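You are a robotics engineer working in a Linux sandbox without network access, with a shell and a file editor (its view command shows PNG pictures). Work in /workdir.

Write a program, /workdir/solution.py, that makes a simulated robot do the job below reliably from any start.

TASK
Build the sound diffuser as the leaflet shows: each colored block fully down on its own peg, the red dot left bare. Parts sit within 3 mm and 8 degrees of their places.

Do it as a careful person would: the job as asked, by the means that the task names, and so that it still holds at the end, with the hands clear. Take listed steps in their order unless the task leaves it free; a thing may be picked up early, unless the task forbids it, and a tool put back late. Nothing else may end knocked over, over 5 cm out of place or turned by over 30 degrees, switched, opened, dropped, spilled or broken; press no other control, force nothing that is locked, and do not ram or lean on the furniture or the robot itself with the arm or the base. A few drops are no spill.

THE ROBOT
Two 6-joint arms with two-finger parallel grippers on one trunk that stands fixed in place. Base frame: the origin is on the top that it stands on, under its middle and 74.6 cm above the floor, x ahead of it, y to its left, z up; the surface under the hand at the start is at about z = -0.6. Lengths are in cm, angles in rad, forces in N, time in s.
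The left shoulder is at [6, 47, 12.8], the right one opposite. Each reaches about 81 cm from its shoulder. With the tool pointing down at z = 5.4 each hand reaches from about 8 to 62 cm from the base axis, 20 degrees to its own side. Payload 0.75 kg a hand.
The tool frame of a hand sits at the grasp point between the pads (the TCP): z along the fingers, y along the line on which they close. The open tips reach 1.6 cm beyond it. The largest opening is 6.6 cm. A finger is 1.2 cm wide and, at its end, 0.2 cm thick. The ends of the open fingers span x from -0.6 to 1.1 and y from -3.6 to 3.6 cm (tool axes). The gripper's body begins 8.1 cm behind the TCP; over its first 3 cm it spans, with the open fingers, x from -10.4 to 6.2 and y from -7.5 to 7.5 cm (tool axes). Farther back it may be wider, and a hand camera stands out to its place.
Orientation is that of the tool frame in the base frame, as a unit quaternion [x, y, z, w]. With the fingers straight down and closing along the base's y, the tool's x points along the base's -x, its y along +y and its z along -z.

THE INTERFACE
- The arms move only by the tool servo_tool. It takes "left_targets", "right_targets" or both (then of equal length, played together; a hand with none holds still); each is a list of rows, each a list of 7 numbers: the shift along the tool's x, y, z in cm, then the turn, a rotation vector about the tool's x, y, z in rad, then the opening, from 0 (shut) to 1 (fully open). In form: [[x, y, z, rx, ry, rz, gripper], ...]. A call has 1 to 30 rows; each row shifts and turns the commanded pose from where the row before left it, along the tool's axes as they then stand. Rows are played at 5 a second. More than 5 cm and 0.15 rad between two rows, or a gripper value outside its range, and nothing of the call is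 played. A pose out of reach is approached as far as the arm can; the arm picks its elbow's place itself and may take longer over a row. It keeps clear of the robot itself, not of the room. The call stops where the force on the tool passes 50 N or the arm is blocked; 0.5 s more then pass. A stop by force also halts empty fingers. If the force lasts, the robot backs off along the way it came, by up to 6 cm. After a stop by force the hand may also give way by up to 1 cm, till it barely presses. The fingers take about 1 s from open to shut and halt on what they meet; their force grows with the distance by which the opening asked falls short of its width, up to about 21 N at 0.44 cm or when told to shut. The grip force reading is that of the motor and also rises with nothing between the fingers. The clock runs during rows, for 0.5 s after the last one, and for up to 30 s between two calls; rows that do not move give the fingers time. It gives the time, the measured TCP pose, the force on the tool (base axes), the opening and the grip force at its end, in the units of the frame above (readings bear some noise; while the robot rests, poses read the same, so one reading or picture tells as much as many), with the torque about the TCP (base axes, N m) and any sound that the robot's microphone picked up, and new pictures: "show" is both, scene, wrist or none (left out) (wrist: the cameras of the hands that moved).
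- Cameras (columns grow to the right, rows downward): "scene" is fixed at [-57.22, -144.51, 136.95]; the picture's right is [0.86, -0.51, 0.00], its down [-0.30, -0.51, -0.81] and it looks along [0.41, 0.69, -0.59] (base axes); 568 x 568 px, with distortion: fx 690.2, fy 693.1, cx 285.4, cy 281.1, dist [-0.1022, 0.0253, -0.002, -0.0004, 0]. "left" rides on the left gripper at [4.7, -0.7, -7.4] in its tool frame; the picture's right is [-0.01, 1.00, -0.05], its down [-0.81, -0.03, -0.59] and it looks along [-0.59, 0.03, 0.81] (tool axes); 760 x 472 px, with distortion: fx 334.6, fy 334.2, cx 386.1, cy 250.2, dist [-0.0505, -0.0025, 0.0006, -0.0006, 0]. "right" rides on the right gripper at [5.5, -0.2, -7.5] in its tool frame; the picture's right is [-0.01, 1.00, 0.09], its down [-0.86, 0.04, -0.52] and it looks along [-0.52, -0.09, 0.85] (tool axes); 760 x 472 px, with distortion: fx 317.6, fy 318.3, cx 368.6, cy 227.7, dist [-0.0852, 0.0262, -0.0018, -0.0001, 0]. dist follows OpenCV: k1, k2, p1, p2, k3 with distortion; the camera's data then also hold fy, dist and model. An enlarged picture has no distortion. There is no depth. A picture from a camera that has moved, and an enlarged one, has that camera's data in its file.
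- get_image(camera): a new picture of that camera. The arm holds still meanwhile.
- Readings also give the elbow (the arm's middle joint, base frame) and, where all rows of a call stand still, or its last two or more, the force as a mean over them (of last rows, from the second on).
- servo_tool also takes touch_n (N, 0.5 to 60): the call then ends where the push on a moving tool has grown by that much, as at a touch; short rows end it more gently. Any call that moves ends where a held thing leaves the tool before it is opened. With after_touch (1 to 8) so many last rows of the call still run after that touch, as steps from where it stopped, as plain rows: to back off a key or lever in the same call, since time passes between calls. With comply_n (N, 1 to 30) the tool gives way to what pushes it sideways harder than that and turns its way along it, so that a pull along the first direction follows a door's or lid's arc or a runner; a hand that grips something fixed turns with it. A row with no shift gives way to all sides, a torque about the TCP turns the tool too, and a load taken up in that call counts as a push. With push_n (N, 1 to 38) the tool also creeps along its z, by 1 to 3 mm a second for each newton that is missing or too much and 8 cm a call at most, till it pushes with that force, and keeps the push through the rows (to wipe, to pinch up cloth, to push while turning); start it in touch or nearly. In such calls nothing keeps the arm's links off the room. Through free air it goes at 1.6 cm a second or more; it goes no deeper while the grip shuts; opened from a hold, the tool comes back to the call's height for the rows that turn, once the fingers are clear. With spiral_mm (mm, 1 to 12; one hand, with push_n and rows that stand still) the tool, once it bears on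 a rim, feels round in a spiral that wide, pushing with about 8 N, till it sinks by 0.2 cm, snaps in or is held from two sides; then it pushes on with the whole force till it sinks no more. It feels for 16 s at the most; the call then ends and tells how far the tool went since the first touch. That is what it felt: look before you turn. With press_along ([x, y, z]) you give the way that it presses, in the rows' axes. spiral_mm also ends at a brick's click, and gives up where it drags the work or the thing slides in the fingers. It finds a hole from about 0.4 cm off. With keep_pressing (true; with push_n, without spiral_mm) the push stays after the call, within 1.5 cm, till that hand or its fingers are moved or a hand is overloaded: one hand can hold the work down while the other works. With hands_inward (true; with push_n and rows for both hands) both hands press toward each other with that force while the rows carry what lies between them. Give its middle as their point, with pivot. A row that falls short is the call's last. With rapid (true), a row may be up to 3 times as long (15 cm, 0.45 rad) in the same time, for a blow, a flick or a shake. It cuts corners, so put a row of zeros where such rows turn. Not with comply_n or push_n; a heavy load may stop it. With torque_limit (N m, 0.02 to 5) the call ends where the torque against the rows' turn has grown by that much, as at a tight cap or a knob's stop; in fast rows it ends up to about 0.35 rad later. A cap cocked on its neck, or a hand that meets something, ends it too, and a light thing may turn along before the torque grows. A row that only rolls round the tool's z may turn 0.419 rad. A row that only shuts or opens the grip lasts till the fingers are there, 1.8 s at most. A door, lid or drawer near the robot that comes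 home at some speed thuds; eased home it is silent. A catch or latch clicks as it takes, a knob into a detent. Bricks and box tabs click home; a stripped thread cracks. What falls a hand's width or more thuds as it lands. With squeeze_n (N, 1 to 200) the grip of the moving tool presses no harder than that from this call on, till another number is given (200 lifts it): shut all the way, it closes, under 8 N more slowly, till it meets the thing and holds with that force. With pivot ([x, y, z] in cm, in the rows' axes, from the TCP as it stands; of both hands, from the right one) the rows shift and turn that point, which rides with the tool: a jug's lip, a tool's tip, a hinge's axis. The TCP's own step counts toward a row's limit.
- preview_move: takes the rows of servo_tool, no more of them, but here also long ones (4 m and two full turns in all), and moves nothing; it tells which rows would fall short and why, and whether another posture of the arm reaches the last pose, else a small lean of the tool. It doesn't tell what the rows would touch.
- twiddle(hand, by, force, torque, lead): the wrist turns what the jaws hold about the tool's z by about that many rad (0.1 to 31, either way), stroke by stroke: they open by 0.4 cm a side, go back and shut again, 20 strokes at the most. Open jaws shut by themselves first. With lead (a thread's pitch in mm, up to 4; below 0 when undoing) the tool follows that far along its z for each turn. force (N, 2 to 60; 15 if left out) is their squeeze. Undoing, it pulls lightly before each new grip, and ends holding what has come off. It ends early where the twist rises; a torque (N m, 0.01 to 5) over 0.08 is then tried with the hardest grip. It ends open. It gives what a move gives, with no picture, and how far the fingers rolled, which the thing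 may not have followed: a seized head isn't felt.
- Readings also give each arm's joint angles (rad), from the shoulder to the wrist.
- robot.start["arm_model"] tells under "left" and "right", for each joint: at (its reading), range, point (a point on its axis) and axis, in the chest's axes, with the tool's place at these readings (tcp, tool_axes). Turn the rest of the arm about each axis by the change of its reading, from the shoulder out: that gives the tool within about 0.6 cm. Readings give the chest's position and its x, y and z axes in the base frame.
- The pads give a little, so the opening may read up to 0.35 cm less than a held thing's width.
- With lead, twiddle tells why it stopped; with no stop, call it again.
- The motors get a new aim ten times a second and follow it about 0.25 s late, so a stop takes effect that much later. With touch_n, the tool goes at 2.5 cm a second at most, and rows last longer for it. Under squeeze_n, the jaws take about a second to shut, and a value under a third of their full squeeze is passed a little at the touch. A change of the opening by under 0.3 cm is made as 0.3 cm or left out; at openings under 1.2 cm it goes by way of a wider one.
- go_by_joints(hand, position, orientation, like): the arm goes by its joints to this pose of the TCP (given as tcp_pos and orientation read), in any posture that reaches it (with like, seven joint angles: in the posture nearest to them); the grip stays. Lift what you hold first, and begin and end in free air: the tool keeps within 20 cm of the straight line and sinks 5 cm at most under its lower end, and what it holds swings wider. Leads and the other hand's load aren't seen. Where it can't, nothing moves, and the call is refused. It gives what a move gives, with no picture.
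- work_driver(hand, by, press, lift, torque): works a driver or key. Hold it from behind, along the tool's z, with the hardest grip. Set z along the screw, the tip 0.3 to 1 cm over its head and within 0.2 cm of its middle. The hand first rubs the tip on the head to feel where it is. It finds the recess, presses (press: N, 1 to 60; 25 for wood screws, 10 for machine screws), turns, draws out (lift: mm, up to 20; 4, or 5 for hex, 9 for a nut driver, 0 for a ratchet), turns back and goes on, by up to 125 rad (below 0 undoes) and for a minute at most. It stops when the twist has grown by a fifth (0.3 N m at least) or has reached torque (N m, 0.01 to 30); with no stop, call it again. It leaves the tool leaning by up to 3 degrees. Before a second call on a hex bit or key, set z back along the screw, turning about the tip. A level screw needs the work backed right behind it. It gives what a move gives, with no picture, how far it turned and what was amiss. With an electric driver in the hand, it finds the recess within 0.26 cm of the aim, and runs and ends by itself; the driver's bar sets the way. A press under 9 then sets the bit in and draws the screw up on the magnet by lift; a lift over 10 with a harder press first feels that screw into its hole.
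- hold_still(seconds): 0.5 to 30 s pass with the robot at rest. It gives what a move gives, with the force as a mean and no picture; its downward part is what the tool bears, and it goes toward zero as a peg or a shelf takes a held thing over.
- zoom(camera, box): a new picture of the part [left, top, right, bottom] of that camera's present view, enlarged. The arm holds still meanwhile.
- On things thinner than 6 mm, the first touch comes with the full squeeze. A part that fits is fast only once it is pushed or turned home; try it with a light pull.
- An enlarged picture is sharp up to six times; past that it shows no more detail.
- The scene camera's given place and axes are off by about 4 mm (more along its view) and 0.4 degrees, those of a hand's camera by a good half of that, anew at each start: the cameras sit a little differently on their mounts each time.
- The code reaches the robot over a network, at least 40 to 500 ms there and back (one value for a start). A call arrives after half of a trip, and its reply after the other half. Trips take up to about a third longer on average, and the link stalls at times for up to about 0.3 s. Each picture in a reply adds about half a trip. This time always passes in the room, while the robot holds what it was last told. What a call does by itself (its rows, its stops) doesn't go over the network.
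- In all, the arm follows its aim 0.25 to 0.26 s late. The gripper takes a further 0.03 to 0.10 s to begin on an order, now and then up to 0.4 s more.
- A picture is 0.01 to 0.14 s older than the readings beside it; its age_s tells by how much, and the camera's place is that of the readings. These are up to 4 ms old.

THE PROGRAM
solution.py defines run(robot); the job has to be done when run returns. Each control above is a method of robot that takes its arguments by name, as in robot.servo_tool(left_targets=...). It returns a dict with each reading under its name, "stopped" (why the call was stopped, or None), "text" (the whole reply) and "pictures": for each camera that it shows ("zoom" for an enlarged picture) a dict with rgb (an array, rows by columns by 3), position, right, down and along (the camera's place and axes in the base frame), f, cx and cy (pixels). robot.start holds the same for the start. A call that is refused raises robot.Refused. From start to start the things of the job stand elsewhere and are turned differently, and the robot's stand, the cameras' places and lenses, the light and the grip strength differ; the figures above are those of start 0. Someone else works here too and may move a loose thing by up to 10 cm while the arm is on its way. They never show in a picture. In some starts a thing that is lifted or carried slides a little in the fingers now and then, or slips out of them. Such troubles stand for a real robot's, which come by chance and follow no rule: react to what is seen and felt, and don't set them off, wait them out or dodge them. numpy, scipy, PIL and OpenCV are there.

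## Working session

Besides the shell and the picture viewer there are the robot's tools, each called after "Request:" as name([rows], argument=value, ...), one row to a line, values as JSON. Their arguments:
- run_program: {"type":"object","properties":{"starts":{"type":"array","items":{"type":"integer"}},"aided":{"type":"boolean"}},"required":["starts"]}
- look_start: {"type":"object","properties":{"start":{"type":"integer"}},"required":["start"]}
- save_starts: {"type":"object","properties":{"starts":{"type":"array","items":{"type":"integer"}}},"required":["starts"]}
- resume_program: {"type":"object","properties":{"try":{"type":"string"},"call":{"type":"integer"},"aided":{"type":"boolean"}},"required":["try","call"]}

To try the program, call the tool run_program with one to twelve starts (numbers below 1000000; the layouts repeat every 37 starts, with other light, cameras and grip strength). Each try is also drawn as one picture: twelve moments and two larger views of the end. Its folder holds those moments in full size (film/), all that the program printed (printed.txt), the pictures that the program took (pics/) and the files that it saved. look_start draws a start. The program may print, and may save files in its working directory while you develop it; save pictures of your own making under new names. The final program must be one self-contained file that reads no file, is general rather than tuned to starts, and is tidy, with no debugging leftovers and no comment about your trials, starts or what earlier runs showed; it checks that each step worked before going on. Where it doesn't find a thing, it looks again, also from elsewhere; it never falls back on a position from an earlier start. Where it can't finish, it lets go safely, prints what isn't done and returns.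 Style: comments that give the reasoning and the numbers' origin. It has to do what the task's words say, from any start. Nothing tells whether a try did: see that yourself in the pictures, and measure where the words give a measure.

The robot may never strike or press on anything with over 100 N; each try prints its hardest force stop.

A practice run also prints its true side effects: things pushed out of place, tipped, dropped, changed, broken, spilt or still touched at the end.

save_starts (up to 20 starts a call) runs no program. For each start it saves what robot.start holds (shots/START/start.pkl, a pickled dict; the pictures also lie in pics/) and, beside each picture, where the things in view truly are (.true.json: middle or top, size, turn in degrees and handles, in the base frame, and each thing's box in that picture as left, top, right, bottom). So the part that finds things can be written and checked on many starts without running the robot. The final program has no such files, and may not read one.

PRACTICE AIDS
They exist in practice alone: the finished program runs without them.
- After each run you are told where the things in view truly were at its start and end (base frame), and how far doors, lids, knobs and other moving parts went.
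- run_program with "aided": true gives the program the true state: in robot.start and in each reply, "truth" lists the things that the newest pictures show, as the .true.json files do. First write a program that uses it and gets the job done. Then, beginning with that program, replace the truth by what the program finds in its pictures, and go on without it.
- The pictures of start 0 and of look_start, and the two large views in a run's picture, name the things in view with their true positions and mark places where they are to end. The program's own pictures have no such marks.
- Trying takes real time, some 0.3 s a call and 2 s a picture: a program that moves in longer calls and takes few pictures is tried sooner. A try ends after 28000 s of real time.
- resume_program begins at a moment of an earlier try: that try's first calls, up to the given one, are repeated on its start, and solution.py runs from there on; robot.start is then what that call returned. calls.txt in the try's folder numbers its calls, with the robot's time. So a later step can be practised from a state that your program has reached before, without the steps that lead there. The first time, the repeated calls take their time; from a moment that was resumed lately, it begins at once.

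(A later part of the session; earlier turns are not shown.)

```bash
cd /workdir && cat src/45_survey.py src/47_track.py
```

```text
# ---------------------------------------------------------------- mapping the table

TABLE_GUESS = -0.45    # the robot stands up to 1 cm above the work; refined with the kit's size


def found_world(views):
    """A world with the panel alone, and the views that show it, with their poses set by it."""
    sightings = []
    for view in views:
        view.tool = view.reading
        merit, panel = find_panel(view)
        if merit > 30:
            sightings.append((view, inverse(view.camera) @ panel.T, panel.T))
    # The leaflet pictures the panel too; the real one is that on which most views agree.
    sightings = max(([other for other in sightings if norm(difference(other[2], T) * (1, 1, 1, 15, 15, 15)) < 8]
                     for _, _, T in sightings), key=len, default=[])
    if not sightings:
        return None, []
    world, T = World(), sightings[0][2]
    world.panel = Body("panel", pose(yaw_of(T) * UP, (*T[:2, 3], TABLE_GUESS)))
    world.scale = np.median([(view.camera[2, 3] - TABLE_GUESS) / inverse(seen)[2, 3] for view, seen, _ in sightings])
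    for view, seen, _ in sightings:
        view.tool = world.panel.T @ inverse(view.eye.mount @ pose(seen[:3, :3], seen[:3, 3] * world.scale))
    return world, [view for view, _, _ in sightings]


def refit(world, views):
    """Fit everything to all the views at once, and let the eyes learn their pose errors afresh from that."""
    for view in views:
        view.eye.forget()
    for eye, fitted in adjust(world, views, (4, 3, 3, 2), surveying=True).items():
        eye.learn(*fitted)


def support(world, views, block):
    """Edge points by which the views speak for a block, less those by which they speak against it."""
    votes = []
    for view in views:
        count, share, coloured = evidence(view, block, world.bodies(), world.scale)
        votes.append(count * ((share - 0.5) if not coloured < 0.6 else -0.5))
    return sum(votes)


def add_blocks(world, view, views):
    """Add the blocks newly found in one view, unless the other views deny them."""
    for colour in reversed(HEIGHT):
        for _, block in find_blocks(world, view, colour):
            if has_room(world, block) and support(world, views, block) > 5:
                world.blocks.append(block)


def has_room(world, block):
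    middle = block.middle(world.scale)
    beside = abs(apply(inverse(world.panel.T), middle)[:2]).max() > (PANEL / 2 + 1.5) * world.scale
    return beside and all(norm((middle - other.middle(world.scale))[:2]) > 0.9 * BLOCK * world.scale
                          for other in world.blocks if other is not block and other.state != "held")


def map_table(views):
    """The world that the views show (None without a panel), and the views that could be tied to it."""
    world, placed = found_world(views)
    if not placed:
        return None, []
    refit(world, placed)
    for view in placed:
        add_blocks(world, view, placed)
    refit(world, placed)
    # Each further view is tied to what is known by then, the one that shows most of it first.
    waiting = [view for view in views if view not in placed]
    while waiting:
        view = max(waiting, key=lambda v: len(visible_edges(v, world.bodies(), [], world.scale, spacing=12)[0]))
        waiting.remove(view)
        if locate(world, view):
            placed.append(view)
            add_blocks(world, view, placed)
    refit(world, placed)
    world.blocks = [block for block in world.blocks if support(world, placed, block) > 8]
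    for view in placed:
        if any(world.missing(colour) > 0 for colour in COUNT):
            add_blocks(world, view, placed)
    world.blocks.sort(key=lambda block: -support(world, placed, block))
    world.blocks = [block for colour in COUNT for block in [b for b in world.blocks if b.kind == colour][:COUNT[colour]]]
    refit(world, placed)
    return world, placed


def agreement(world, view, bodies):
    """How many of the bodies' edge points a view should show, and the share that it roughly does."""
    _, _, pixels, tangents = visible_edges(view, bodies, world.bodies(), world.scale)
    return len(pixels), (view.edge_match(pixels, tangents, 1.5) > 0.5).sum() / max(len(pixels), 1)


def refind_panel(world, views, reach):
    """Move the panel and the blocks on its pegs, by up to `reach` cm, to where the views show them."""
    riders = [world.panel] + world.in_state("seated", "proud")
    starts, centre = [body.T for body in riders], world.panel.T[:3, 3]
    pixels_per_cm = np.mean([view.focal[0] / norm(view.camera[:3, 3] - centre) for view in views])

    def move(step):
        for body, T in zip(riders, starts):
            body.T = moved(starts[0], step) @ inverse(starts[0]) @ T
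        return [visible_edges(view, riders, riders + world.in_state("held"), world.scale, 1.2 * pixels_per_cm) for view in views]

    def merit(edges, steps, blur, every=1):
        return np.hstack([np.zeros((len(steps), 5))] + [
            view.edge_match(view.project(displaced(points[::every], -steps, centre)), tangents[::every], blur)
            for view, (_, points, _, tangents) in zip(views, edges)]).mean(1)

    # Shifts on a 5 mm grid are tried for turns that move the panel's rim by as much.
    line, found = np.arange(-reach, reach + 0.1, 0.5), []
    shifts = np.array([(x, y, 0, 0, 0, 0) for x in line for y in line])
    for turn in np.outer(np.arange(-int(reach), int(reach) + 1), (0, 0, 0, 0, 0, 0.05)):
        merits = merit(move(turn), shifts, 0.3 * pixels_per_cm, every=len(views))
        found.append((merits.max(), turn + shifts[merits.argmax()]))
    step = max(found, key=lambda item: item[0])[1]
    edges, centre = move(step), centre + step[:3]
    move(step + climb(lambda steps, blur: merit(edges, steps, blur), np.diag(np.square((0.2, 0.2, 0, 0, 0, 0.02))),
                      (4, 3, 2, 1.5), tries=200))


def locate(world, view, searches=((1.2, 0), (2, 0), (3, 0))):
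    """Find the pose that a view was taken from by the known things in it. Returns whether they fitted.

    Each search gives the doubt about that pose, as align() takes it, and how far the panel may have shifted.
    """
    view.eye.move_on(view.reading)
    places, trials = [body.T for body in world.bodies()], []

    def restore(tool, poses):
        view.tool = tool
        for body, T in zip(world.bodies(), poses):
            body.T = T

    for doubt, reach in searches:
        if reach:
            refind_panel(world, [view], reach)
        align(world, view, doubt)
        fitted = adjust(world, [view], (4, 3, 2))[view.eye]
        count, share = agreement(world, view, world.landmarks())
        # The pegs repeat, so a shifted panel is believed only if all else on it fits as well.
        sound = count >= 25 and (share > 0.75 or not reach)
        trials.append((share * sound, view.tool, [body.T for body in world.bodies()], fitted))
        restore(view.eye.true_pose(view.reading), places)
        if share > 0.75 or count < 25:
            break
    share, tool, poses, fitted = max(trials, key=lambda trial: trial[0])
    if share > 0.55:
        restore(tool, poses)
        view.eye.learn(*fitted)
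    return share > 0.55


def map_clutter(world, views):
    """On a 1 cm grid, the distance to things that are not of the kit: places that hardly any view sees through."""
    grid = np.moveaxis(np.indices((72, 108, 14)), 0, -1) + CLUTTER_ORIGIN
    points = grid.reshape(-1, 3)
    taken, free = np.zeros((2, len(points)))
    for view in views:
        kit = view.silhouette(world.bodies(), world.scale)
        known = grown(kit, 4) | view.blind
        # White things have the table's colour, but their edges give them away; the gaps between are closed.
        strange = (view.edges | ~view.classes[COLOURS.index("pale")]) & ~known
        strange = ~grown(~grown(strange, 15), 14) & ~known
        clear = ~strange & ~grown(known, 5) | kit & ~view.classes[COLOURS.index("pale")]
        shown, at = unhidden(view, points, world.blocks, world.scale), view.index(view.project(points))
        taken, free = taken + (shown & strange[at]), free + (shown & clear[at])
    solid = ((taken >= 2) & (taken > 4 * free)).reshape(grid.shape[:3])
    # Higher up, too few views overlap to clear the air: there only what goes on from below counts.
    solid[..., 7:] = np.cumprod(solid[..., 7:], axis=2)
    solid = np.cumsum(solid[..., ::-1], axis=2)[..., ::-1] > 0
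    # What is lower than 4 cm or narrower than 2 cm is a shadow. Things of known shape need no such rough outline.
    solid &= solid[..., 3:4] & (box_distance(grid, *world.fixtures[0]) > 6)
    for body in world.bodies():
        solid &= box_distance(grid[..., :1, :], *body.box(world.scale)) > 1
    solid = ndimage.binary_opening(solid, np.ones((2, 2, 1)))
    return ndimage.distance_transform_edt(~np.pad(solid, ((0, 0), (0, 0), (0, 5))))
# ---------------------------------------------------------------- keeping track

def refit_block(views, kind, T, screens, scale, slack, spread, anchor):
    """Fit a block from the pose T. While edges stay unmatched, search by steps up to that spread about the anchor.

    Returns the share of its edges that was found, and its pose.
    """
    def fitted(guess):
        body = Body(kind, guess)
        fit_body(views, body, screens, scale, slack, (6, 4, 3, 2, 2))
        return edges_found(views, [body], screens, scale)[1], body.T

    best = fitted(T)
    for steps in np.outer((0.25, 1), spread):
        if best[0] < 0.85:
            guesses = stepped(T, anchor, np.random.default_rng(0).normal(0, steps, (3000, 6)))
            depths = [view.expected(screens, scale)[0] + 0.3 for view in views]
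            other = fitted(best_pose(views, SHAPES[kind], guesses, scale, steps / 4, anchor, depths)[1])
            best = other if other[0] > best[0] + 0.1 else best
    return best


def is_square(holds):
    """Whether the jaws lie flat on two sides of a block that has this pose, or these, in tool axes."""
    return holds[..., 1, 1] > np.cos(0.1)


def fit_hold(view, kind, hold, scale):
    """What refit_block() gives for the block in the fingers, in tool axes. It can slide and swing between the pads."""
    tool, view.tool = view.tool, np.eye(4)
    # The jaws centre a block, and mostly they square it up as well.
    squared = pose((0, np.arctan2(hold[0, 2], hold[2, 2]), 0), hold[:3, 3] * (1, 0, 1))
    fits = [refit_block([view], kind, start, [], scale, (0.3, 0.08, 0.3, twist, 0.05, twist),
                        (0.6, 0.03, 0.6, twist, 0.25, twist), apply(inverse(start), PADS))
            for start, twist in [(squared, 0.015)] + ([] if is_square(hold) else [(hold, 0.08)])]
    view.tool = tool
    return max(fits, key=lambda fit: fit[0])


def fit_on_peg(world, views, block):
    """Fit a block that was left on a peg, where it may stand proud or cocked. Returns whether it is there."""
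    share, block.T = refit_block(views, block.kind, world.seat(block.cell, block.T),
                                 [body for body in world.bodies() if body is not block], world.scale,
                                 (0.15, 0.15, 0.3, 0.02, 0.02, 0.04), (0.15, 0.15, 0.6, 0.12, 0.12, 0.05), UP)
    return share > 0.5


def seating_error(world, block):
    """How far the middle of a block on a peg lies beside and above its place. A lean counts even if a shift cancels it."""
    half = HEIGHT[block.kind] * world.scale / 2
    off = difference(block.T @ shift(z=half), world.seat(block.cell, block.T) @ shift(z=half))
    return max(norm(off[:2]), norm(off[3:5]) * max(half, 3)), off[2]


def leeway(block):
    """The seating error that is let pass: under half of the task's 3 mm, and more once pressing has been tried."""
    return 0.12 + 0.045 * block.presses


def place_block(world, block, plan):
    """Give a newly found block its state: upright on the table, caught on a peg meant for it, or askew."""
    block.state, block.cell = "askew", None
    if block.T[2, 2] > 0.99 and block.T[2, 3] < world.table + 0.6:
        block.T, block.state = pose(yaw_of(block.T) * UP, (*block.middle(world.scale)[:2], world.table)), "loose"
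    for cell in PEG_CELLS:
        off = difference(block.T, world.seat(cell, block.T))
        # Level with the peg's top, the hole has to be well over it; lower down, it must have found the peg.
        caught = norm(off[:2]) < 0.4 and abs(off[5]) < 0.2 or norm(off[:2]) < 1 and off[2] < 0.7 * PEG_HEIGHT
        if plan[cell] == block.kind and caught and off[2] < 1.5 * PEG_HEIGHT and norm(off[3:5]) < 0.3:
            block.state, block.cell = "proud", cell


def odd_places(world, views, scenes, colour, around):
    """Up to four points in space where the views agree on something of that colour that the world doesn't hold."""
    grid = np.moveaxis(np.mgrid[-20:21, -20:21, 1:18], 0, -1) + (*around[:2], world.table)
    votes = np.zeros(grid.shape[:3])
    for view, (depths, colours) in zip(views, scenes):
        known = np.zeros_like(view.edges)
        known[view.index(visible_edges(view, world.bodies(), world.bodies(), world.scale, spacing=3)[2])] = True
        # A thing is odd by its colour or, like cream on the table, by lying between edges that nothing explains.
        odd = ~grown(~grown(view.edges & ~grown(known, 4) & ~view.blind, 25), 24)
        odd |= ~np.take_along_axis(view.classes, colours[None], 0)[0]
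        at = view.index(view.project(grid))
        shown = ~view.blind[at] & (norm(grid - view.camera[:3, 3], axis=-1) < depths[at])
        votes += shown * np.where(view.classes[COLOURS.index(colour)], odd, -1)[at]
    votes = ndimage.uniform_filter(votes, 3) * (world.room(grid, world.bodies()) > 1)
    places = []
    while len(places) < 4 and votes.max() > 0.8:
        places.append(grid.reshape(-1, 3)[ndimage.gaussian_filter(np.maximum(votes, 0) ** 4, 1).argmax()])
        votes[norm(grid - places[-1], axis=-1) < 4.5] = 0
    return places


def stray_blocks(world, views, colour, around):
    """Blocks of that colour in any attitude, as they may lie after a fall, that roughly fit all the views."""
    shape, scale, random = SHAPES[colour], world.scale, np.random.default_rng(0)
    scenes = [view.expected(world.bodies(), scale) for view in views]
    half, depths = shape.boxes[0, 1] * scale, [scene[0] + 0.3 for scene in scenes]
    for place in odd_places(world, views, scenes, colour, around):
        anchors = random.normal(0, 0.6, (8000, 3)) + np.outer(random.uniform(1.5, 2 * half[2] - 1.5, 8000), UP)
        guesses = poses_through(Rotation.from_quat(random.normal(size=(8000, 4))), anchors, place)
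        lowest = guesses[:, 2, 3] + guesses[:, 2, 2] * half[2] - abs(guesses[:, 2, :3]) @ half
        guesses[:, 2, 3] += np.maximum(world.table - lowest, 0)
        yield Body(colour, best_pose(views, shape, guesses, scale, (0.4, 0.4, 0.6, 0.15, 0.15, 0.15), half * UP, depths, 5)[1])


def overlap(world, block, others):
    """How deep a block would reach into the table or into the other bodies."""
    points = apply(block.T, block.shape.spot_places[:, 0] * world.scale)
    points = np.vstack([points, (points + block.middle(world.scale)) / 2])
    depths = [-box_distance(points, body.T @ pose(at=body.shape.boxes[0, 0] * world.scale), body.shape.boxes[0, 1] * world.scale)
              for body in others]
    return max(np.max(depths), world.table - points[:, 2].min())


def find_missing(world, views, colour, around):
    """The best supported block of that colour that the world doesn't hold yet, or None."""
    flat = (block for view in views for lying in (False, True) for _, block in find_blocks(world, view, colour, lying))
    best, most = None, 12
    for candidates in (flat, stray_blocks(world, views, colour, around)):
        for block in candidates:
            fit_body(views, block, world.bodies(), world.scale, SLACK["askew"])
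            votes = support(world, views, block)
            if votes > most and overlap(world, block, world.bodies()) < 0.5:
                best, most = block, votes
        if best and edges_found(views, [best], world.bodies(), world.scale)[1] > 0.8:
            break
    return best


def find_hole(world, views, block):
    """Turn a block's pose so that its hole is where the views show it, or opposite an end that they show plain."""
    def turned(T, turn):
        return T @ pose(at=middle) @ pose(turn) @ pose(at=-middle)

    def hole_votes(T):
        facing_it = [view for view in views if unit(T[:3, 3] - view.camera[:3, 3]) @ T[:3, 2] > 0.3]
        count, share = edges_found(facing_it, [Body("hole", T)], others, world.scale, spacing=3)
        return count * (share - 0.3)

    middle, others = block.shape.boxes[0, 0] * world.scale, [body for body in world.bodies() if body is not block]
    options = []
    # A cream block is so nearly a cube that any of its axes may have been taken for the short one.
    for turn in np.pi / 2 * np.eye(3)[[2, 0, 1] if block.kind == "cream" else [2]]:
        body = Body(block.kind, turned(block.T, turn))
        fit_body(views, body, others, world.scale, SLACK["askew"])
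        share, ends = edges_found(views, [body], others, world.scale)[1], [body.T, turned(body.T, (0, np.pi, 0))]
        votes = [hole_votes(T) for T in ends]
        lead = votes[0] - votes[1]
        likely = 0.1 * (abs(body.T[2, 2]) > 0.99) - max(overlap(world, body, others) - 0.1, 0)
        options.append((share + likely + max(*votes, 0) / 30, ends[int(lead < 0)], abs(lead) > 3 and max(votes) > -2))
    _, block.T, block.hole_known = max(options, key=lambda option: option[0])


def end_in_sight(world, block, cameras):
    """How squarely each camera place faces an end of the block, where nothing stands between."""
    merits = []
    for way in (-1, 1):
        T, half = block.box(world.scale)
        end = apply(T, way * half * UP)
        sights = unit(cameras - end)
        lines = end + np.linspace(sights, 15 * sights, 15, axis=1)
        merits.append(way * sights @ T[:3, 2] * (world.room(lines, [b for b in world.bodies() if b is not block]).min(1) > 0.3))
    return np.max(merits, axis=0)


def check_panel(world, views):
    """Follow the panel if it has been moved, which someone may do by up to 10 cm."""
    def share():
        return edges_found(views, [world.panel] + world.in_state("seated"), world.bodies(), world.scale)

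    places, (count, before) = [body.T for body in world.bodies()], share()
    if count > 60 and before < 0.75:
        refind_panel(world, views, 12)
        if share()[1] > max(before + 0.1, 0.45):
            for view in views:
                locate(world, view)
        else:
            for body, T in zip(world.bodies(), places):
                body.T = T


def revise(world, views, around, plan):
    """Drop the blocks that fresh views don't show where they were, and look for all that are missing."""
    def doubtful(block):
        count, share = edges_found(views, [block], world.bodies(), world.scale)
        if block.state == "seated":        # its lower edges lie in dark gaps, and it doesn't come off by itself
            return count > 60 and share < 0.25
        return block.state != "held" and count > 20 and (share < 0.65 or support(world, views, block) < 0)

    doubted = [block for block in world.blocks if doubtful(block)]
    world.blocks = [block for block in world.blocks if block not in doubted]
    for colour in reversed(HEIGHT):
        while world.missing(colour) and (block := find_missing(world, views, colour, around)):
            find_hole(world, views, block)
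            place_block(world, block, plan)
            world.blocks.append(block)
    # Some were only hidden by a block that had fallen in front of them.
    for block in doubted:
        if world.missing(block.kind) and overlap(world, block, world.bodies()) < 0.5 and support(world, views, block) > -5:
            world.blocks.append(block)
```

```bash
cd /workdir && cat src/50_arm.py src/55_room.py
```

```text
# ---------------------------------------------------------------- the arms

class Linkage:
    """Closed-form kinematics of one arm, with the lengths and ranges of its arm_model.

    Joints: waist azimuth, upper arm from the vertical, elbow bend, forearm roll, wrist bend, tool roll.
    """

    def __init__(self, model, chest):
        point, at = np.array(model["point"]), model["at"]
        self.shoulder = point[1] + chest
        upper, fore = point[3] - point[1], point[5] - point[3]
        self.upper, self.fore, self.hand = norm(upper), norm(fore), norm(model["tcp"] - point[5])
        # The upper arm is cranked, so its line is offset against the shoulder and elbow readings.
        self.crank = at[3] - np.arccos(unit(upper) @ unit(fore))
        self.limits = np.array(model["range"])[[0, 1, 3, 4, 5, 6]] + self.crank * np.c_[[0, 1, -1, 0, 0, 0]]
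        # The upper arm stays over its own base plate. A straight elbow or wrist is singular, so both stay bent.
        self.limits[[1, 2, 4], 0] = -0.35, 0.15, 0.15

    def joints(self, T):
        """Joint angles for one tool pose or a stack of them (a straight elbow if out of reach)."""
        wrist = T[..., :3, 3] - self.hand * T[..., :3, 2] - self.shoulder
        span, a, b = norm(wrist, axis=-1), self.upper, self.fore
        waist = np.arctan2(wrist[..., 1], wrist[..., 0])
        elbow = np.arccos(np.clip((span ** 2 - a * a - b * b) / (2 * a * b), -1, 1))
        upper = np.arccos(wrist[..., 2] / span) - np.arctan2(b * np.sin(elbow), a + b * np.cos(elbow))
        forearm = Rotation.from_euler("ZY", np.stack([waist, upper + elbow], -1)).as_matrix()
        M = np.swapaxes(forearm, -1, -2) @ T[..., :3, :3]
        return np.stack([waist, upper, elbow, np.arctan2(M[..., 1, 2], M[..., 0, 2]),
                         np.arccos(np.clip(M[..., 2, 2], -1, 1)), np.arctan2(M[..., 2, 1], -M[..., 2, 0])], -1)

    def _frames(self, q):
        steps = [pose(q[0] * UP, self.shoulder), pose((0, q[1], 0)), pose((0, q[2], 0), self.upper * UP),
                 pose(q[3] * UP, self.fore * UP), pose((0, q[4], 0)), pose(q[5] * UP, self.hand * UP)]
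        return np.array(list(itertools.accumulate(steps, np.matmul)))

    def tool(self, q):
        return self._frames(q)[-1]

    def axes(self, q):
        """Each joint's axis, and a point on it."""
        frames = self._frames(q)
        return frames[np.arange(6), :3, [2, 1, 1, 2, 1, 2]], frames[:, :3, 3]

    def spine(self, T):
        """Points along the forearm and the outer half of the upper arm, for a stack of tool poses."""
        waist, upper = self.joints(T)[:, :2].T
        elbow = self.shoulder + self.upper * np.c_[np.sin(upper) * np.cos(waist), np.sin(upper) * np.sin(waist), np.cos(upper)]
        wrist = T[:, :3, 3] - self.hand * T[:, :3, 2]
        return np.hstack([np.linspace(wrist, elbow, 10, axis=1), np.linspace(elbow, self.shoulder, 9, axis=1)[:, 1:5]])

    def margin(self, T, offsets=0.0):
        """Angle by which the joint nearest to a limit stays inside it."""
        q = wrap(self.joints(T) - offsets)
        # The plate is narrow, and a wall may stand beside it: outwards, the crank may lean 0.17 rad (5 cm) at most.
        sideways = 0.17 - (q[..., 1] - self.crank) * np.sin(q[..., 0]) * np.sign(self.shoulder[1])
        return np.minimum(np.minimum(q - self.limits[:, 0], self.limits[:, 1] - q).min(-1), sideways)


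class Drive:
    """Moves one arm along tool poses as the motors read them, making up for joint friction.

    A joint sticks until its command leads it by a dead band, so whenever a joint has to reverse,
    its command is first thrown across that band.
    """

    STIFFNESS = np.array([45, 240, 210, 60, 32, 10]) * 100   # N cm/rad: the motors' torque against their lag

    def __init__(self, robot, side):
        self.robot, self.side = robot, side
        self.linkage = Linkage(robot.start["arm_model"][side], robot.start["chest position"])
        self.band = np.array([2.0, 14.0, 5.0, 1.5, 2.0, 2.0]) * 1e-3   # rad; first guess, refined in follow()
        self.heading = np.zeros(6)                                    # way each joint was last driven
        self.grip = 1.0
        self._read(robot.start)
        self._assume_free()

    def _read(self, reply):
        self.reply = reply
        self.reading = pose(Rotation.from_quat(reply[self.side + "_orientation"]).as_matrix(),
                            reply[self.side + "_tcp_pos"])
        self.width, self.upthrust = reply[self.side + "_grip_width"], reply[self.side + "_force"][2]

    def _burden(self, q):
        """Each joint's friction against that at 45 cm reach. The shoulder's grows with the weight that it bears."""
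        reach = self.linkage.upper * np.sin(q[1]) + self.linkage.fore * np.sin(q[1] + q[2])
        return np.array([1, reach / 45, 1, 1, 1, 1])

    def _free_lead(self, q):
        """By how much the commands lead the joints in free air: the dead band, and the shoulder's sag."""
        return self._burden(q) * (self.band * self.heading - (0, 0.009, 0, 0, 0, 0))

    def _assume_free(self):
        """The robot's own command can't be read, but in free air it follows from the reading."""
        q = self.linkage.joints(self.reading)
        self.command = self.linkage.tool(q + self._free_lead(q))

    def _strain(self):
        """By how much more the commands lead than they would in free air."""
        q = self.linkage.joints(self.reading)
        return wrap(self.linkage.joints(self.command) - q) - self._free_lead(q)

    def _send(self, commands, rest):
        """Play one command a row, then rest for some rows. Returns why the robot stopped early, or None."""
        rows = []
        for command in commands:
            step = difference(command, self.command)
            parts = int(max(norm(step[:3]) / 4.9, norm(step[3:]) / 0.145)) + 1   # a row's limits
            for _ in range(parts):
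                rows.append([*(step.reshape(2, 3) @ self.command[:3, :3] / parts).ravel().tolist(), self.grip])
                self.command = moved(self.command, step / parts)
        rows += [[0.0] * 6 + [self.grip]] * rest
        for i in range(0, len(rows), 30):
            self._read(self.robot.servo_tool(**{self.side + "_targets": rows[i:i + 30]}))
            if self.reply["stopped"]:
                # A stop puts the robot's command where the tool is.
                self.command, self.heading = self.reading, np.zeros(6)
                return self.reply["stopped"]
        return None

    def set_opening(self, opening):
        grip = float(np.clip(opening / FULL_OPENING, 0, 1))
        if grip != self.grip:
            self.grip = grip
            self._send([], 2)

    def follow(self, path):
        """Go through the readings, one a row. Returns what kept the arm from getting to the last, or None."""
        self._assume_free()
        start, heading = self.reading, self.heading.copy()
        first = self.linkage.joints(start)
        extreme, commands = first.copy(), []
        for q in self.linkage.joints(np.array(path)):
            # The motors move in steps of 1.5 mrad, so a smaller reversal is not worth a throw.
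            going = (abs(q - extreme) > 1.5e-3) | ((q - extreme) * self.heading > 0)
            self.heading[going], extreme[going] = np.sign(q - extreme)[going], q[going]
            commands.append(self.linkage.tool(q + self._free_lead(q)))
        stopped = self._send(commands, 1)
        if stopped:
            return stopped
        way, miss = difference(path[-1], start)[:3], difference(self.reading, path[-1])[:3]
        # Friction and sag leave a few millimetres, and 3 % of a long way. More means that something is in the way.
        if norm(miss) > 2 + 0.03 * norm(way) or (way[2] < 0 and miss[2] > 0.9 + 0.05 * norm(way)):
            self.relax()
            return "the arm was held up"
        if norm(way) < 6:         # each joint that was clearly reversed has measured its dead band
            reversed_ = (self.heading * heading < 0) & (abs(extreme - first) > 4e-3)
            self.band = np.clip(self.band + 0.06 * reversed_ * np.clip(self._strain() * self.heading, -0.01, 0.01), 0, 0.025)
        return None

    def _give(self):
        """How far each joint yields for each newton with which the finger tips press down."""
        axes, origins = self.linkage.axes(self.linkage.joints(self.reading))
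        return -np.cross(axes, apply(self.reading, PADS) - origins)[:, 2] / self.STIFFNESS

    def bear_down(self, aim, force):
        """Press harder by that force, and steer towards the reading `aim`.

        Each joint is given its own share of the load. A command that merely lies lower would make
        the soft arm stretch out and drag the panel along.
        """
        q = self.linkage.joints(moved(self.reading, 0.6 * difference(aim, self.reading)))
        return self._send([self.linkage.tool(q + self._free_lead(q) + self._strain() + force * self._give())], 0)

    def pressing(self):
        """The downward force that the joints' strain amounts to; it is steadier than the force reading."""
        weighted = self._give() * self.STIFFNESS
        return self._strain() @ weighted / (self._give() @ weighted)

    def relax(self):
        """Take the load off, unless the robot has already given way by itself."""
        if self.pressing() < 25 or self.upthrust > 0.3 * self.pressing():
            q = self.linkage.joints(self.reading)
            self._send([self.linkage.tool(q + self._free_lead(q) + share * self._strain()) for share in (0.6, 0.3, 0)], 0)


def easing(rows):
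    """Fractions of the way, row by row, for a move that would take `rows` rows at its top speed."""
    n = int(np.ceil(rows + min(3 * rows, 2) + 1e-9))
    speed = np.minimum(np.minimum(np.arange(n) + 1.5, np.arange(n, 0, -1) - 0.4) / 2.5, 1)
    return np.cumsum(speed) / speed.sum()


def straight(A, B, speed=10.0):
    """Poses along the straight line from A to B; speed in cm/s at five rows a second."""
    step = difference(B, A)
    return [moved(A, f * step) for f in easing(max(norm(step[:3]) * 5 / speed, norm(step[3:]) / 0.12))]


def swing(linkage, A, B, turning=(0, 1), speed=17.0):
    """Poses from A to B round the shoulder. The tool turns on the given part of the way, within its joint's range."""
    def polar(T):
        q, out = linkage.joints(T), T[:3, 3] - linkage.shoulder
        azimuth = np.arctan2(out[1], out[0])
        return np.r_[azimuth, norm(out[:2]), out[2], T[:3, 2] @ pose(azimuth * UP)[:3, :3], q[5]]

    def at(v):
        z = unit(v[3:6])
        y = unit(np.cross(z, [-1, 0, 0]))
        T = pose(v[0] * UP, linkage.shoulder) @ pose(np.c_[np.cross(y, z), y, z], (v[1], 0, v[2]))
        return T @ pose((v[6] - linkage.joints(T)[5]) * UP)

    a, b = polar(A), polar(B)
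    turn = abs(b[6] - a[6]) + abs(b[0] - a[0]) / 2 + norm(b[3:6] - a[3:6])
    rows = max(norm(B[:3, 3] - A[:3, 3]) * 5 / speed, turn / 0.12 / np.ptp(turning))
    return [at(a + np.repeat([f, np.interp(f, turning, (0, 1))], (3, 4)) * (b - a)) for f in easing(rows)]
# ---------------------------------------------------------------- keeping clear

# The camera post between the arms (its foot, and its tube, which leans back), the arms' turrets and their base plates.
STANDS = [(shift(z=3), np.array([5.0, 5.0, 5.0])),
          (shift(z=7) @ pose((0, -0.235, 0)) @ shift(z=25), np.array([2.5, 2.5, 25])),
          *((shift(6, y, 7), np.array([6.0, 6.0, 8.0])) for y in (47, -47)),
          *((shift(6, y, 0), np.array([10.0, 10.0, 1.0])) for y in (47, -47))]
# The gripper's rail, both camera brackets and the motor, as boxes (lowest and highest corner) in tool axes.
HAND_BOXES = [((-3, -7.5, -10.1), (3.5, 7.5, -7.2)), ((3.5, -2.5, -10), (7.2, 2.5, -6.3)),
              ((-10.8, -2.4, -14), (-3, 2.4, -9.5)), ((-3.2, -3.2, -20), (3.2, 3.2, -12))]
LINK_RADIUS = 4.0
FINGER_GAP = 1.3       # the jaws open this much wider than a block


def walls(world, leaflet):
    """Where walls may stand: right behind the leaflet and the blocks, and 2 cm beside the arms' base plates."""
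    back = max([apply(leaflet[0], np.array([way, 1, 1]) * leaflet[1])[0] for way in (-1, 1)]
               + [block.T[0, 3] + 5 for block in world.blocks])
    return [(shift(x, y), np.full(3, 100.0)) for x, y in ((back + 100, 0), (0, 159), (0, -159))]


def box_points(low, high, spacing=1.8):
    """Points on a box's faces, nearer together than half the width of the thinnest thing around."""
    axes = [np.linspace(a, b, int(np.ceil((b - a) / spacing)) + 1) for a, b in zip(low, high)]
    points = np.array(list(itertools.product(*axes)))
    return points[(np.isclose(points, low) | np.isclose(points, high)).any(1)]


HAND_BODY = np.vstack([box_points(*box) for box in HAND_BOXES])


def hand_points(opening):
    """The hand's surface in tool axes. The fingers are wedges that widen from their tips at z = 1.6."""
    fingers = [(x, way * (opening / 2 + y), 1.6 - back) for back in (0, 0.6, 1.3, 2.1, 3.1, 4.3, 5.6, 7)
               for x in np.linspace(-0.1 - 0.35 * back, 0.9 + 0.34 * back, 2 + int(back / 2))
               for y in (0, 0.25 + min(0.39 * back, 2.4)) for way in (-1, 1)]
    return np.vstack([fingers, HAND_BODY])


def opening_for(holds, scale):
    """How far the jaws have to open to pass a block that has this pose, or these, in tool axes."""
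    return np.minimum(BLOCK * scale * abs(holds[..., 1, :2]).sum(-1) + FINGER_GAP, FULL_OPENING)


def clearances(world, linkage, tools, points, ignore):
    """For each tool pose, the arm's least distance to the things of known shape, and a cost for the clutter.

    The clutter's outline is too rough to forbid anything, so the cost grows with how much of the arm is near it.
    """
    spine = linkage.spine(tools)
    places = np.hstack([points @ np.swapaxes(tools[:, :3, :3], 1, 2) + tools[:, None, :3, 3], spine])
    radii = np.r_[np.zeros(points.shape[-2]), np.full(spine.shape[1], LINK_RADIUS)]
    distance = np.minimum(places[..., 2] - world.table, 8)
    for T, half in world.fixtures + [body.box(world.scale) for body in world.bodies() if body not in ignore]:
        near = (abs(places - T[:3, 3]) < abs(T[:3, :3]) @ half + 6).all(2)
        distance[near] = np.minimum(distance[near], box_distance(places[near], T, half))
    clutter = world.off_clutter(places) - radii
    return (distance - radii).min(1), 1.5 * np.maximum(2 - clutter.min(1), 0) + np.sqrt(np.maximum(1 - clutter, 0).sum(1))


def ascent(linkage, T, height):
    """Stops on the way from the reading T up to a height: straight up as far as the arm gets, then drawn in or leant out."""
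    rises = np.linspace(0, max(height - T[2, 3], 0), 25)
    reached = np.cumprod(linkage.margin(np.array([shift(z=rise) @ T for rise in rises])) > 0.03)
    stop, top = shift(z=rises[max(reached.sum() - 1, 0)]) @ T, shift(z=rises[-1]) @ T
    if reached.all():
        return [stop]
    out = unit((T[:3, 3] - linkage.shoulder) * (1, 1, 0))
    changes = sorted(itertools.product(np.arange(-12, 20, 2), np.arange(0, 0.9, 0.15)), key=lambda c: abs(c[0]) + 25 * c[1])
    tops = np.array([moved(top, np.r_[-pull * out, lean * np.cross(out, UP)]) for pull, lean in changes])
    return [stop, tops[np.minimum(linkage.margin(tops), 0.12).argmax()]]


class Mishap(Exception):
    """A step did not go as planned. The program looks at things again and goes on."""


class Arm:
    """An arm with its camera and the block it holds. Its methods take true tool poses."""

    def __init__(self, robot, side):
        self.drive = Drive(robot, side)
        self.eye, self.linkage = Eye(self.drive, robot.start["pictures"][side]), self.drive.linkage
        self.load, self.hold = None, None          # the block in the fingers, and its pose in tool axes
        self.hold_is_sure = False                  # whether the last picture bore that pose out
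        # Ahead of its own shoulder, the hand is out of the other arm's reach and above everything.
        self.rest = pose(DOWNWARD, (31, 0.96 * self.linkage.shoulder[1], 28))

    @property
    def tool(self):
        return self.eye.true_pose(self.drive.reading)

    @property
    def resting(self):
        return norm(difference(self.rest, self.tool)[:3]) < 5

    def outline(self, world):
        """Points on the hand and on what it holds, in tool axes."""
        points = hand_points(self.drive.width)
        if self.load:
            half = self.load.box(world.scale)[1]
            points = np.vstack([points, apply(self.hold, box_points(-half, half) + half * UP)])
        return points

    def play(self, readings):
        stopped = self.drive.follow(readings) if readings else "no clear way"
        if stopped:
            raise Mishap(stopped)

    def go(self, T, speed=8.0):
        self.play(straight(self.drive.reading, self.eye.reading_for(T), speed))

    def settle(self, T, within, speed=8.0):
        """Go to a pose in free air, and correct what friction leaves over, down to so many cm sideways."""
        for _ in range(3):
            off = difference(T, self.tool)
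            if norm(off[:2]) < within and abs(off[2]) < 0.25 and norm(off[3:]) < within / 8:
                break
            self.go(T, speed)

    def push_down(self, T, least, most, aside=(0, 0)):
        """Press towards the pose T below, harder step by step. Returns whether the tool came to a firm stop there.

        The force rises to `least` newtons in any case, and to `most` while the tool is short of T or still sinks.
        A tool that touches down `aside` moves over once friction lets it take a leaning block's top along.
        """
        drive, goal, heights, home = self.drive, self.eye.reading_for(T), [np.inf], False
        for _ in range(25):
            still_aside = np.interp(drive.pressing(), (6, 18), (1, 0)) * np.array(aside)
            if drive.bear_down(shift(*still_aside, drive.reading[2, 3] - goal[2, 3]) @ goal, 5 if drive.pressing() < 12 else 3):
                return False
            heights.append(drive.reading[2, 3] - goal[2, 3])
            home = abs(heights[-1]) < 0.15 and heights[-2] - heights[-1] < 0.05
            sliding = self.load and heights[-1] < -0.13
            # The robot stops itself at a reading of 50 N.
            if drive.pressing() > (least if home else most) or sliding or drive.upthrust > most + 8:
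                break
        drive.relax()
        return home

    def routes(self, goal):
        """Ways up, across and down to a reading, the lowest first: all rows, and those that aren't vertical."""
        start = self.drive.reading
        lowest, least = max(start[2, 3], goal[2, 3]), min(*self.linkage.margin(np.array([start, goal])), 0.02) - 0.05
        for height, turning in itertools.product(np.arange(lowest, max(lowest + 5, 31), 2), ((0, 1), (0.5, 1), (0, 0.5))):
            up, down = ascent(self.linkage, start, height), ascent(self.linkage, goal, height)[::-1]
            across = swing(self.linkage, up[-1], down[0], turning)
            across = (straight(*up) if len(up) > 1 else []) + across + (straight(*down) if len(down) > 1 else [])
            if self.linkage.margin(np.array(across)).min() > least:
                yield straight(start, up[0]) + across + straight(down[-1], goal), across

    def way_to(self, world, T):
        """The lowest way to a pose that leaves 1.5 cm to everything, or else the clearest, or None."""
        points, options = self.outline(world), []
        # A hand that already is too near to something has to be allowed to leave.
        least = min(0.1, clearances(world, self.linkage, self.tool[None], points, [self.load])[0][0] - 0.1)
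        for rows, across in self.routes(self.eye.reading_for(T)):
            tools = [self.eye.true_pose(reading) for reading in across]
            tools += [moved(a, difference(b, a) / 2) for a, b in zip(tools, tools[1:])]
            known, clutter = clearances(world, self.linkage, np.array(tools), points, [self.load])
            if known.min() > least:
                options.append((4 * max(1.5 - known.min(), 0) + clutter.mean(), rows))
                if options[-1][0] == 0:
                    break
        return min(options, key=lambda option: option[0])[1] if options else None

    def travel(self, world, T):
        rows = self.way_to(world, T)
        if rows is None and not self.resting:      # from its resting place the arm has the most ways open
            self.play(self.way_to(world, self.rest))
            rows = self.way_to(world, T)
        self.play(rows)

    def above(self, T, height):
        """The pose straight over T at that height, or as near to it as the arm gets."""
        return self.eye.true_pose(ascent(self.linkage, self.eye.reading_for(T), height)[0])

    def aimed(self, cameras, target, sideways):
        """Tool poses that put the camera at those places with the target ahead of the fingers."""
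        z = unit(target - cameras)
        y = unit(np.cross(sideways, z))
        poses = poses_through(Rotation.from_matrix(np.stack([np.cross(y, z), y, z], -1)), np.zeros(3), cameras)
        rolls = np.array([pose(roll * UP) for roll in (0, 1.4, -1.4, 2.6, -2.6)])
        # The part of the picture that the fingers leave free lies about 0.27 rad off the tool's axis.
        return (poses[:, None] @ rolls @ pose((0, 0.27, 0)) @ pose(at=-self.eye.mount[:3, 3])).reshape(-1, 4, 4)

    def viewpoint(self, target):
        """A pose for a first look at a point of the table: high over everything, and short of the leaflet."""
        foot = self.linkage.shoulder * (1, 1, 0)
        out = np.array([np.clip(target[0] - 3, 20, 38), target[1], 0]) - foot
        cameras = foot + unit(out) * np.clip(norm(out) - 3, 24, 42) + np.outer((38, 34, 30), UP)
        poses = self.aimed(cameras, np.r_[target, 0], out)
        return poses[np.minimum(self.linkage.margin(poses, self.eye.offsets), 0.1).argmax()]

    def vantage(self, world, target, merit):
        """The free pose facing the target whose camera place has the best merit(places), and that merit."""
        def is_clear(i):
            known, clutter = clearances(world, self.linkage, poses[i:i + 1], self.outline(world), [self.load])
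            return known[0] > 2.5 and clutter[0] == 0

        random = np.random.default_rng(0)
        cameras = target + unit(random.normal(UP, (0.5, 0.5, 0), (600, 3))) * random.uniform(28, 36, (600, 1))
        poses = self.aimed(cameras, target, (cameras - self.linkage.shoulder) * (1, 1, 0))
        # A stray block may lie on top of the tallest ones.
        poses = poses[(self.linkage.margin(poses, self.eye.offsets) > 0.1) & (poses[:, 2, 3] > world.table + 21)]
        if len(poses):
            effort = norm(self.linkage.joints(poses) - self.linkage.joints(self.tool), axis=1)
            merits = merit((poses @ self.eye.mount)[:, :3, 3]) - 0.08 * effort
            for i in itertools.islice(filter(is_clear, np.argsort(-merits)), 12):
                if self.way_to(world, poses[i]):
                    return merits[i], poses[i]
        return -np.inf, None
```

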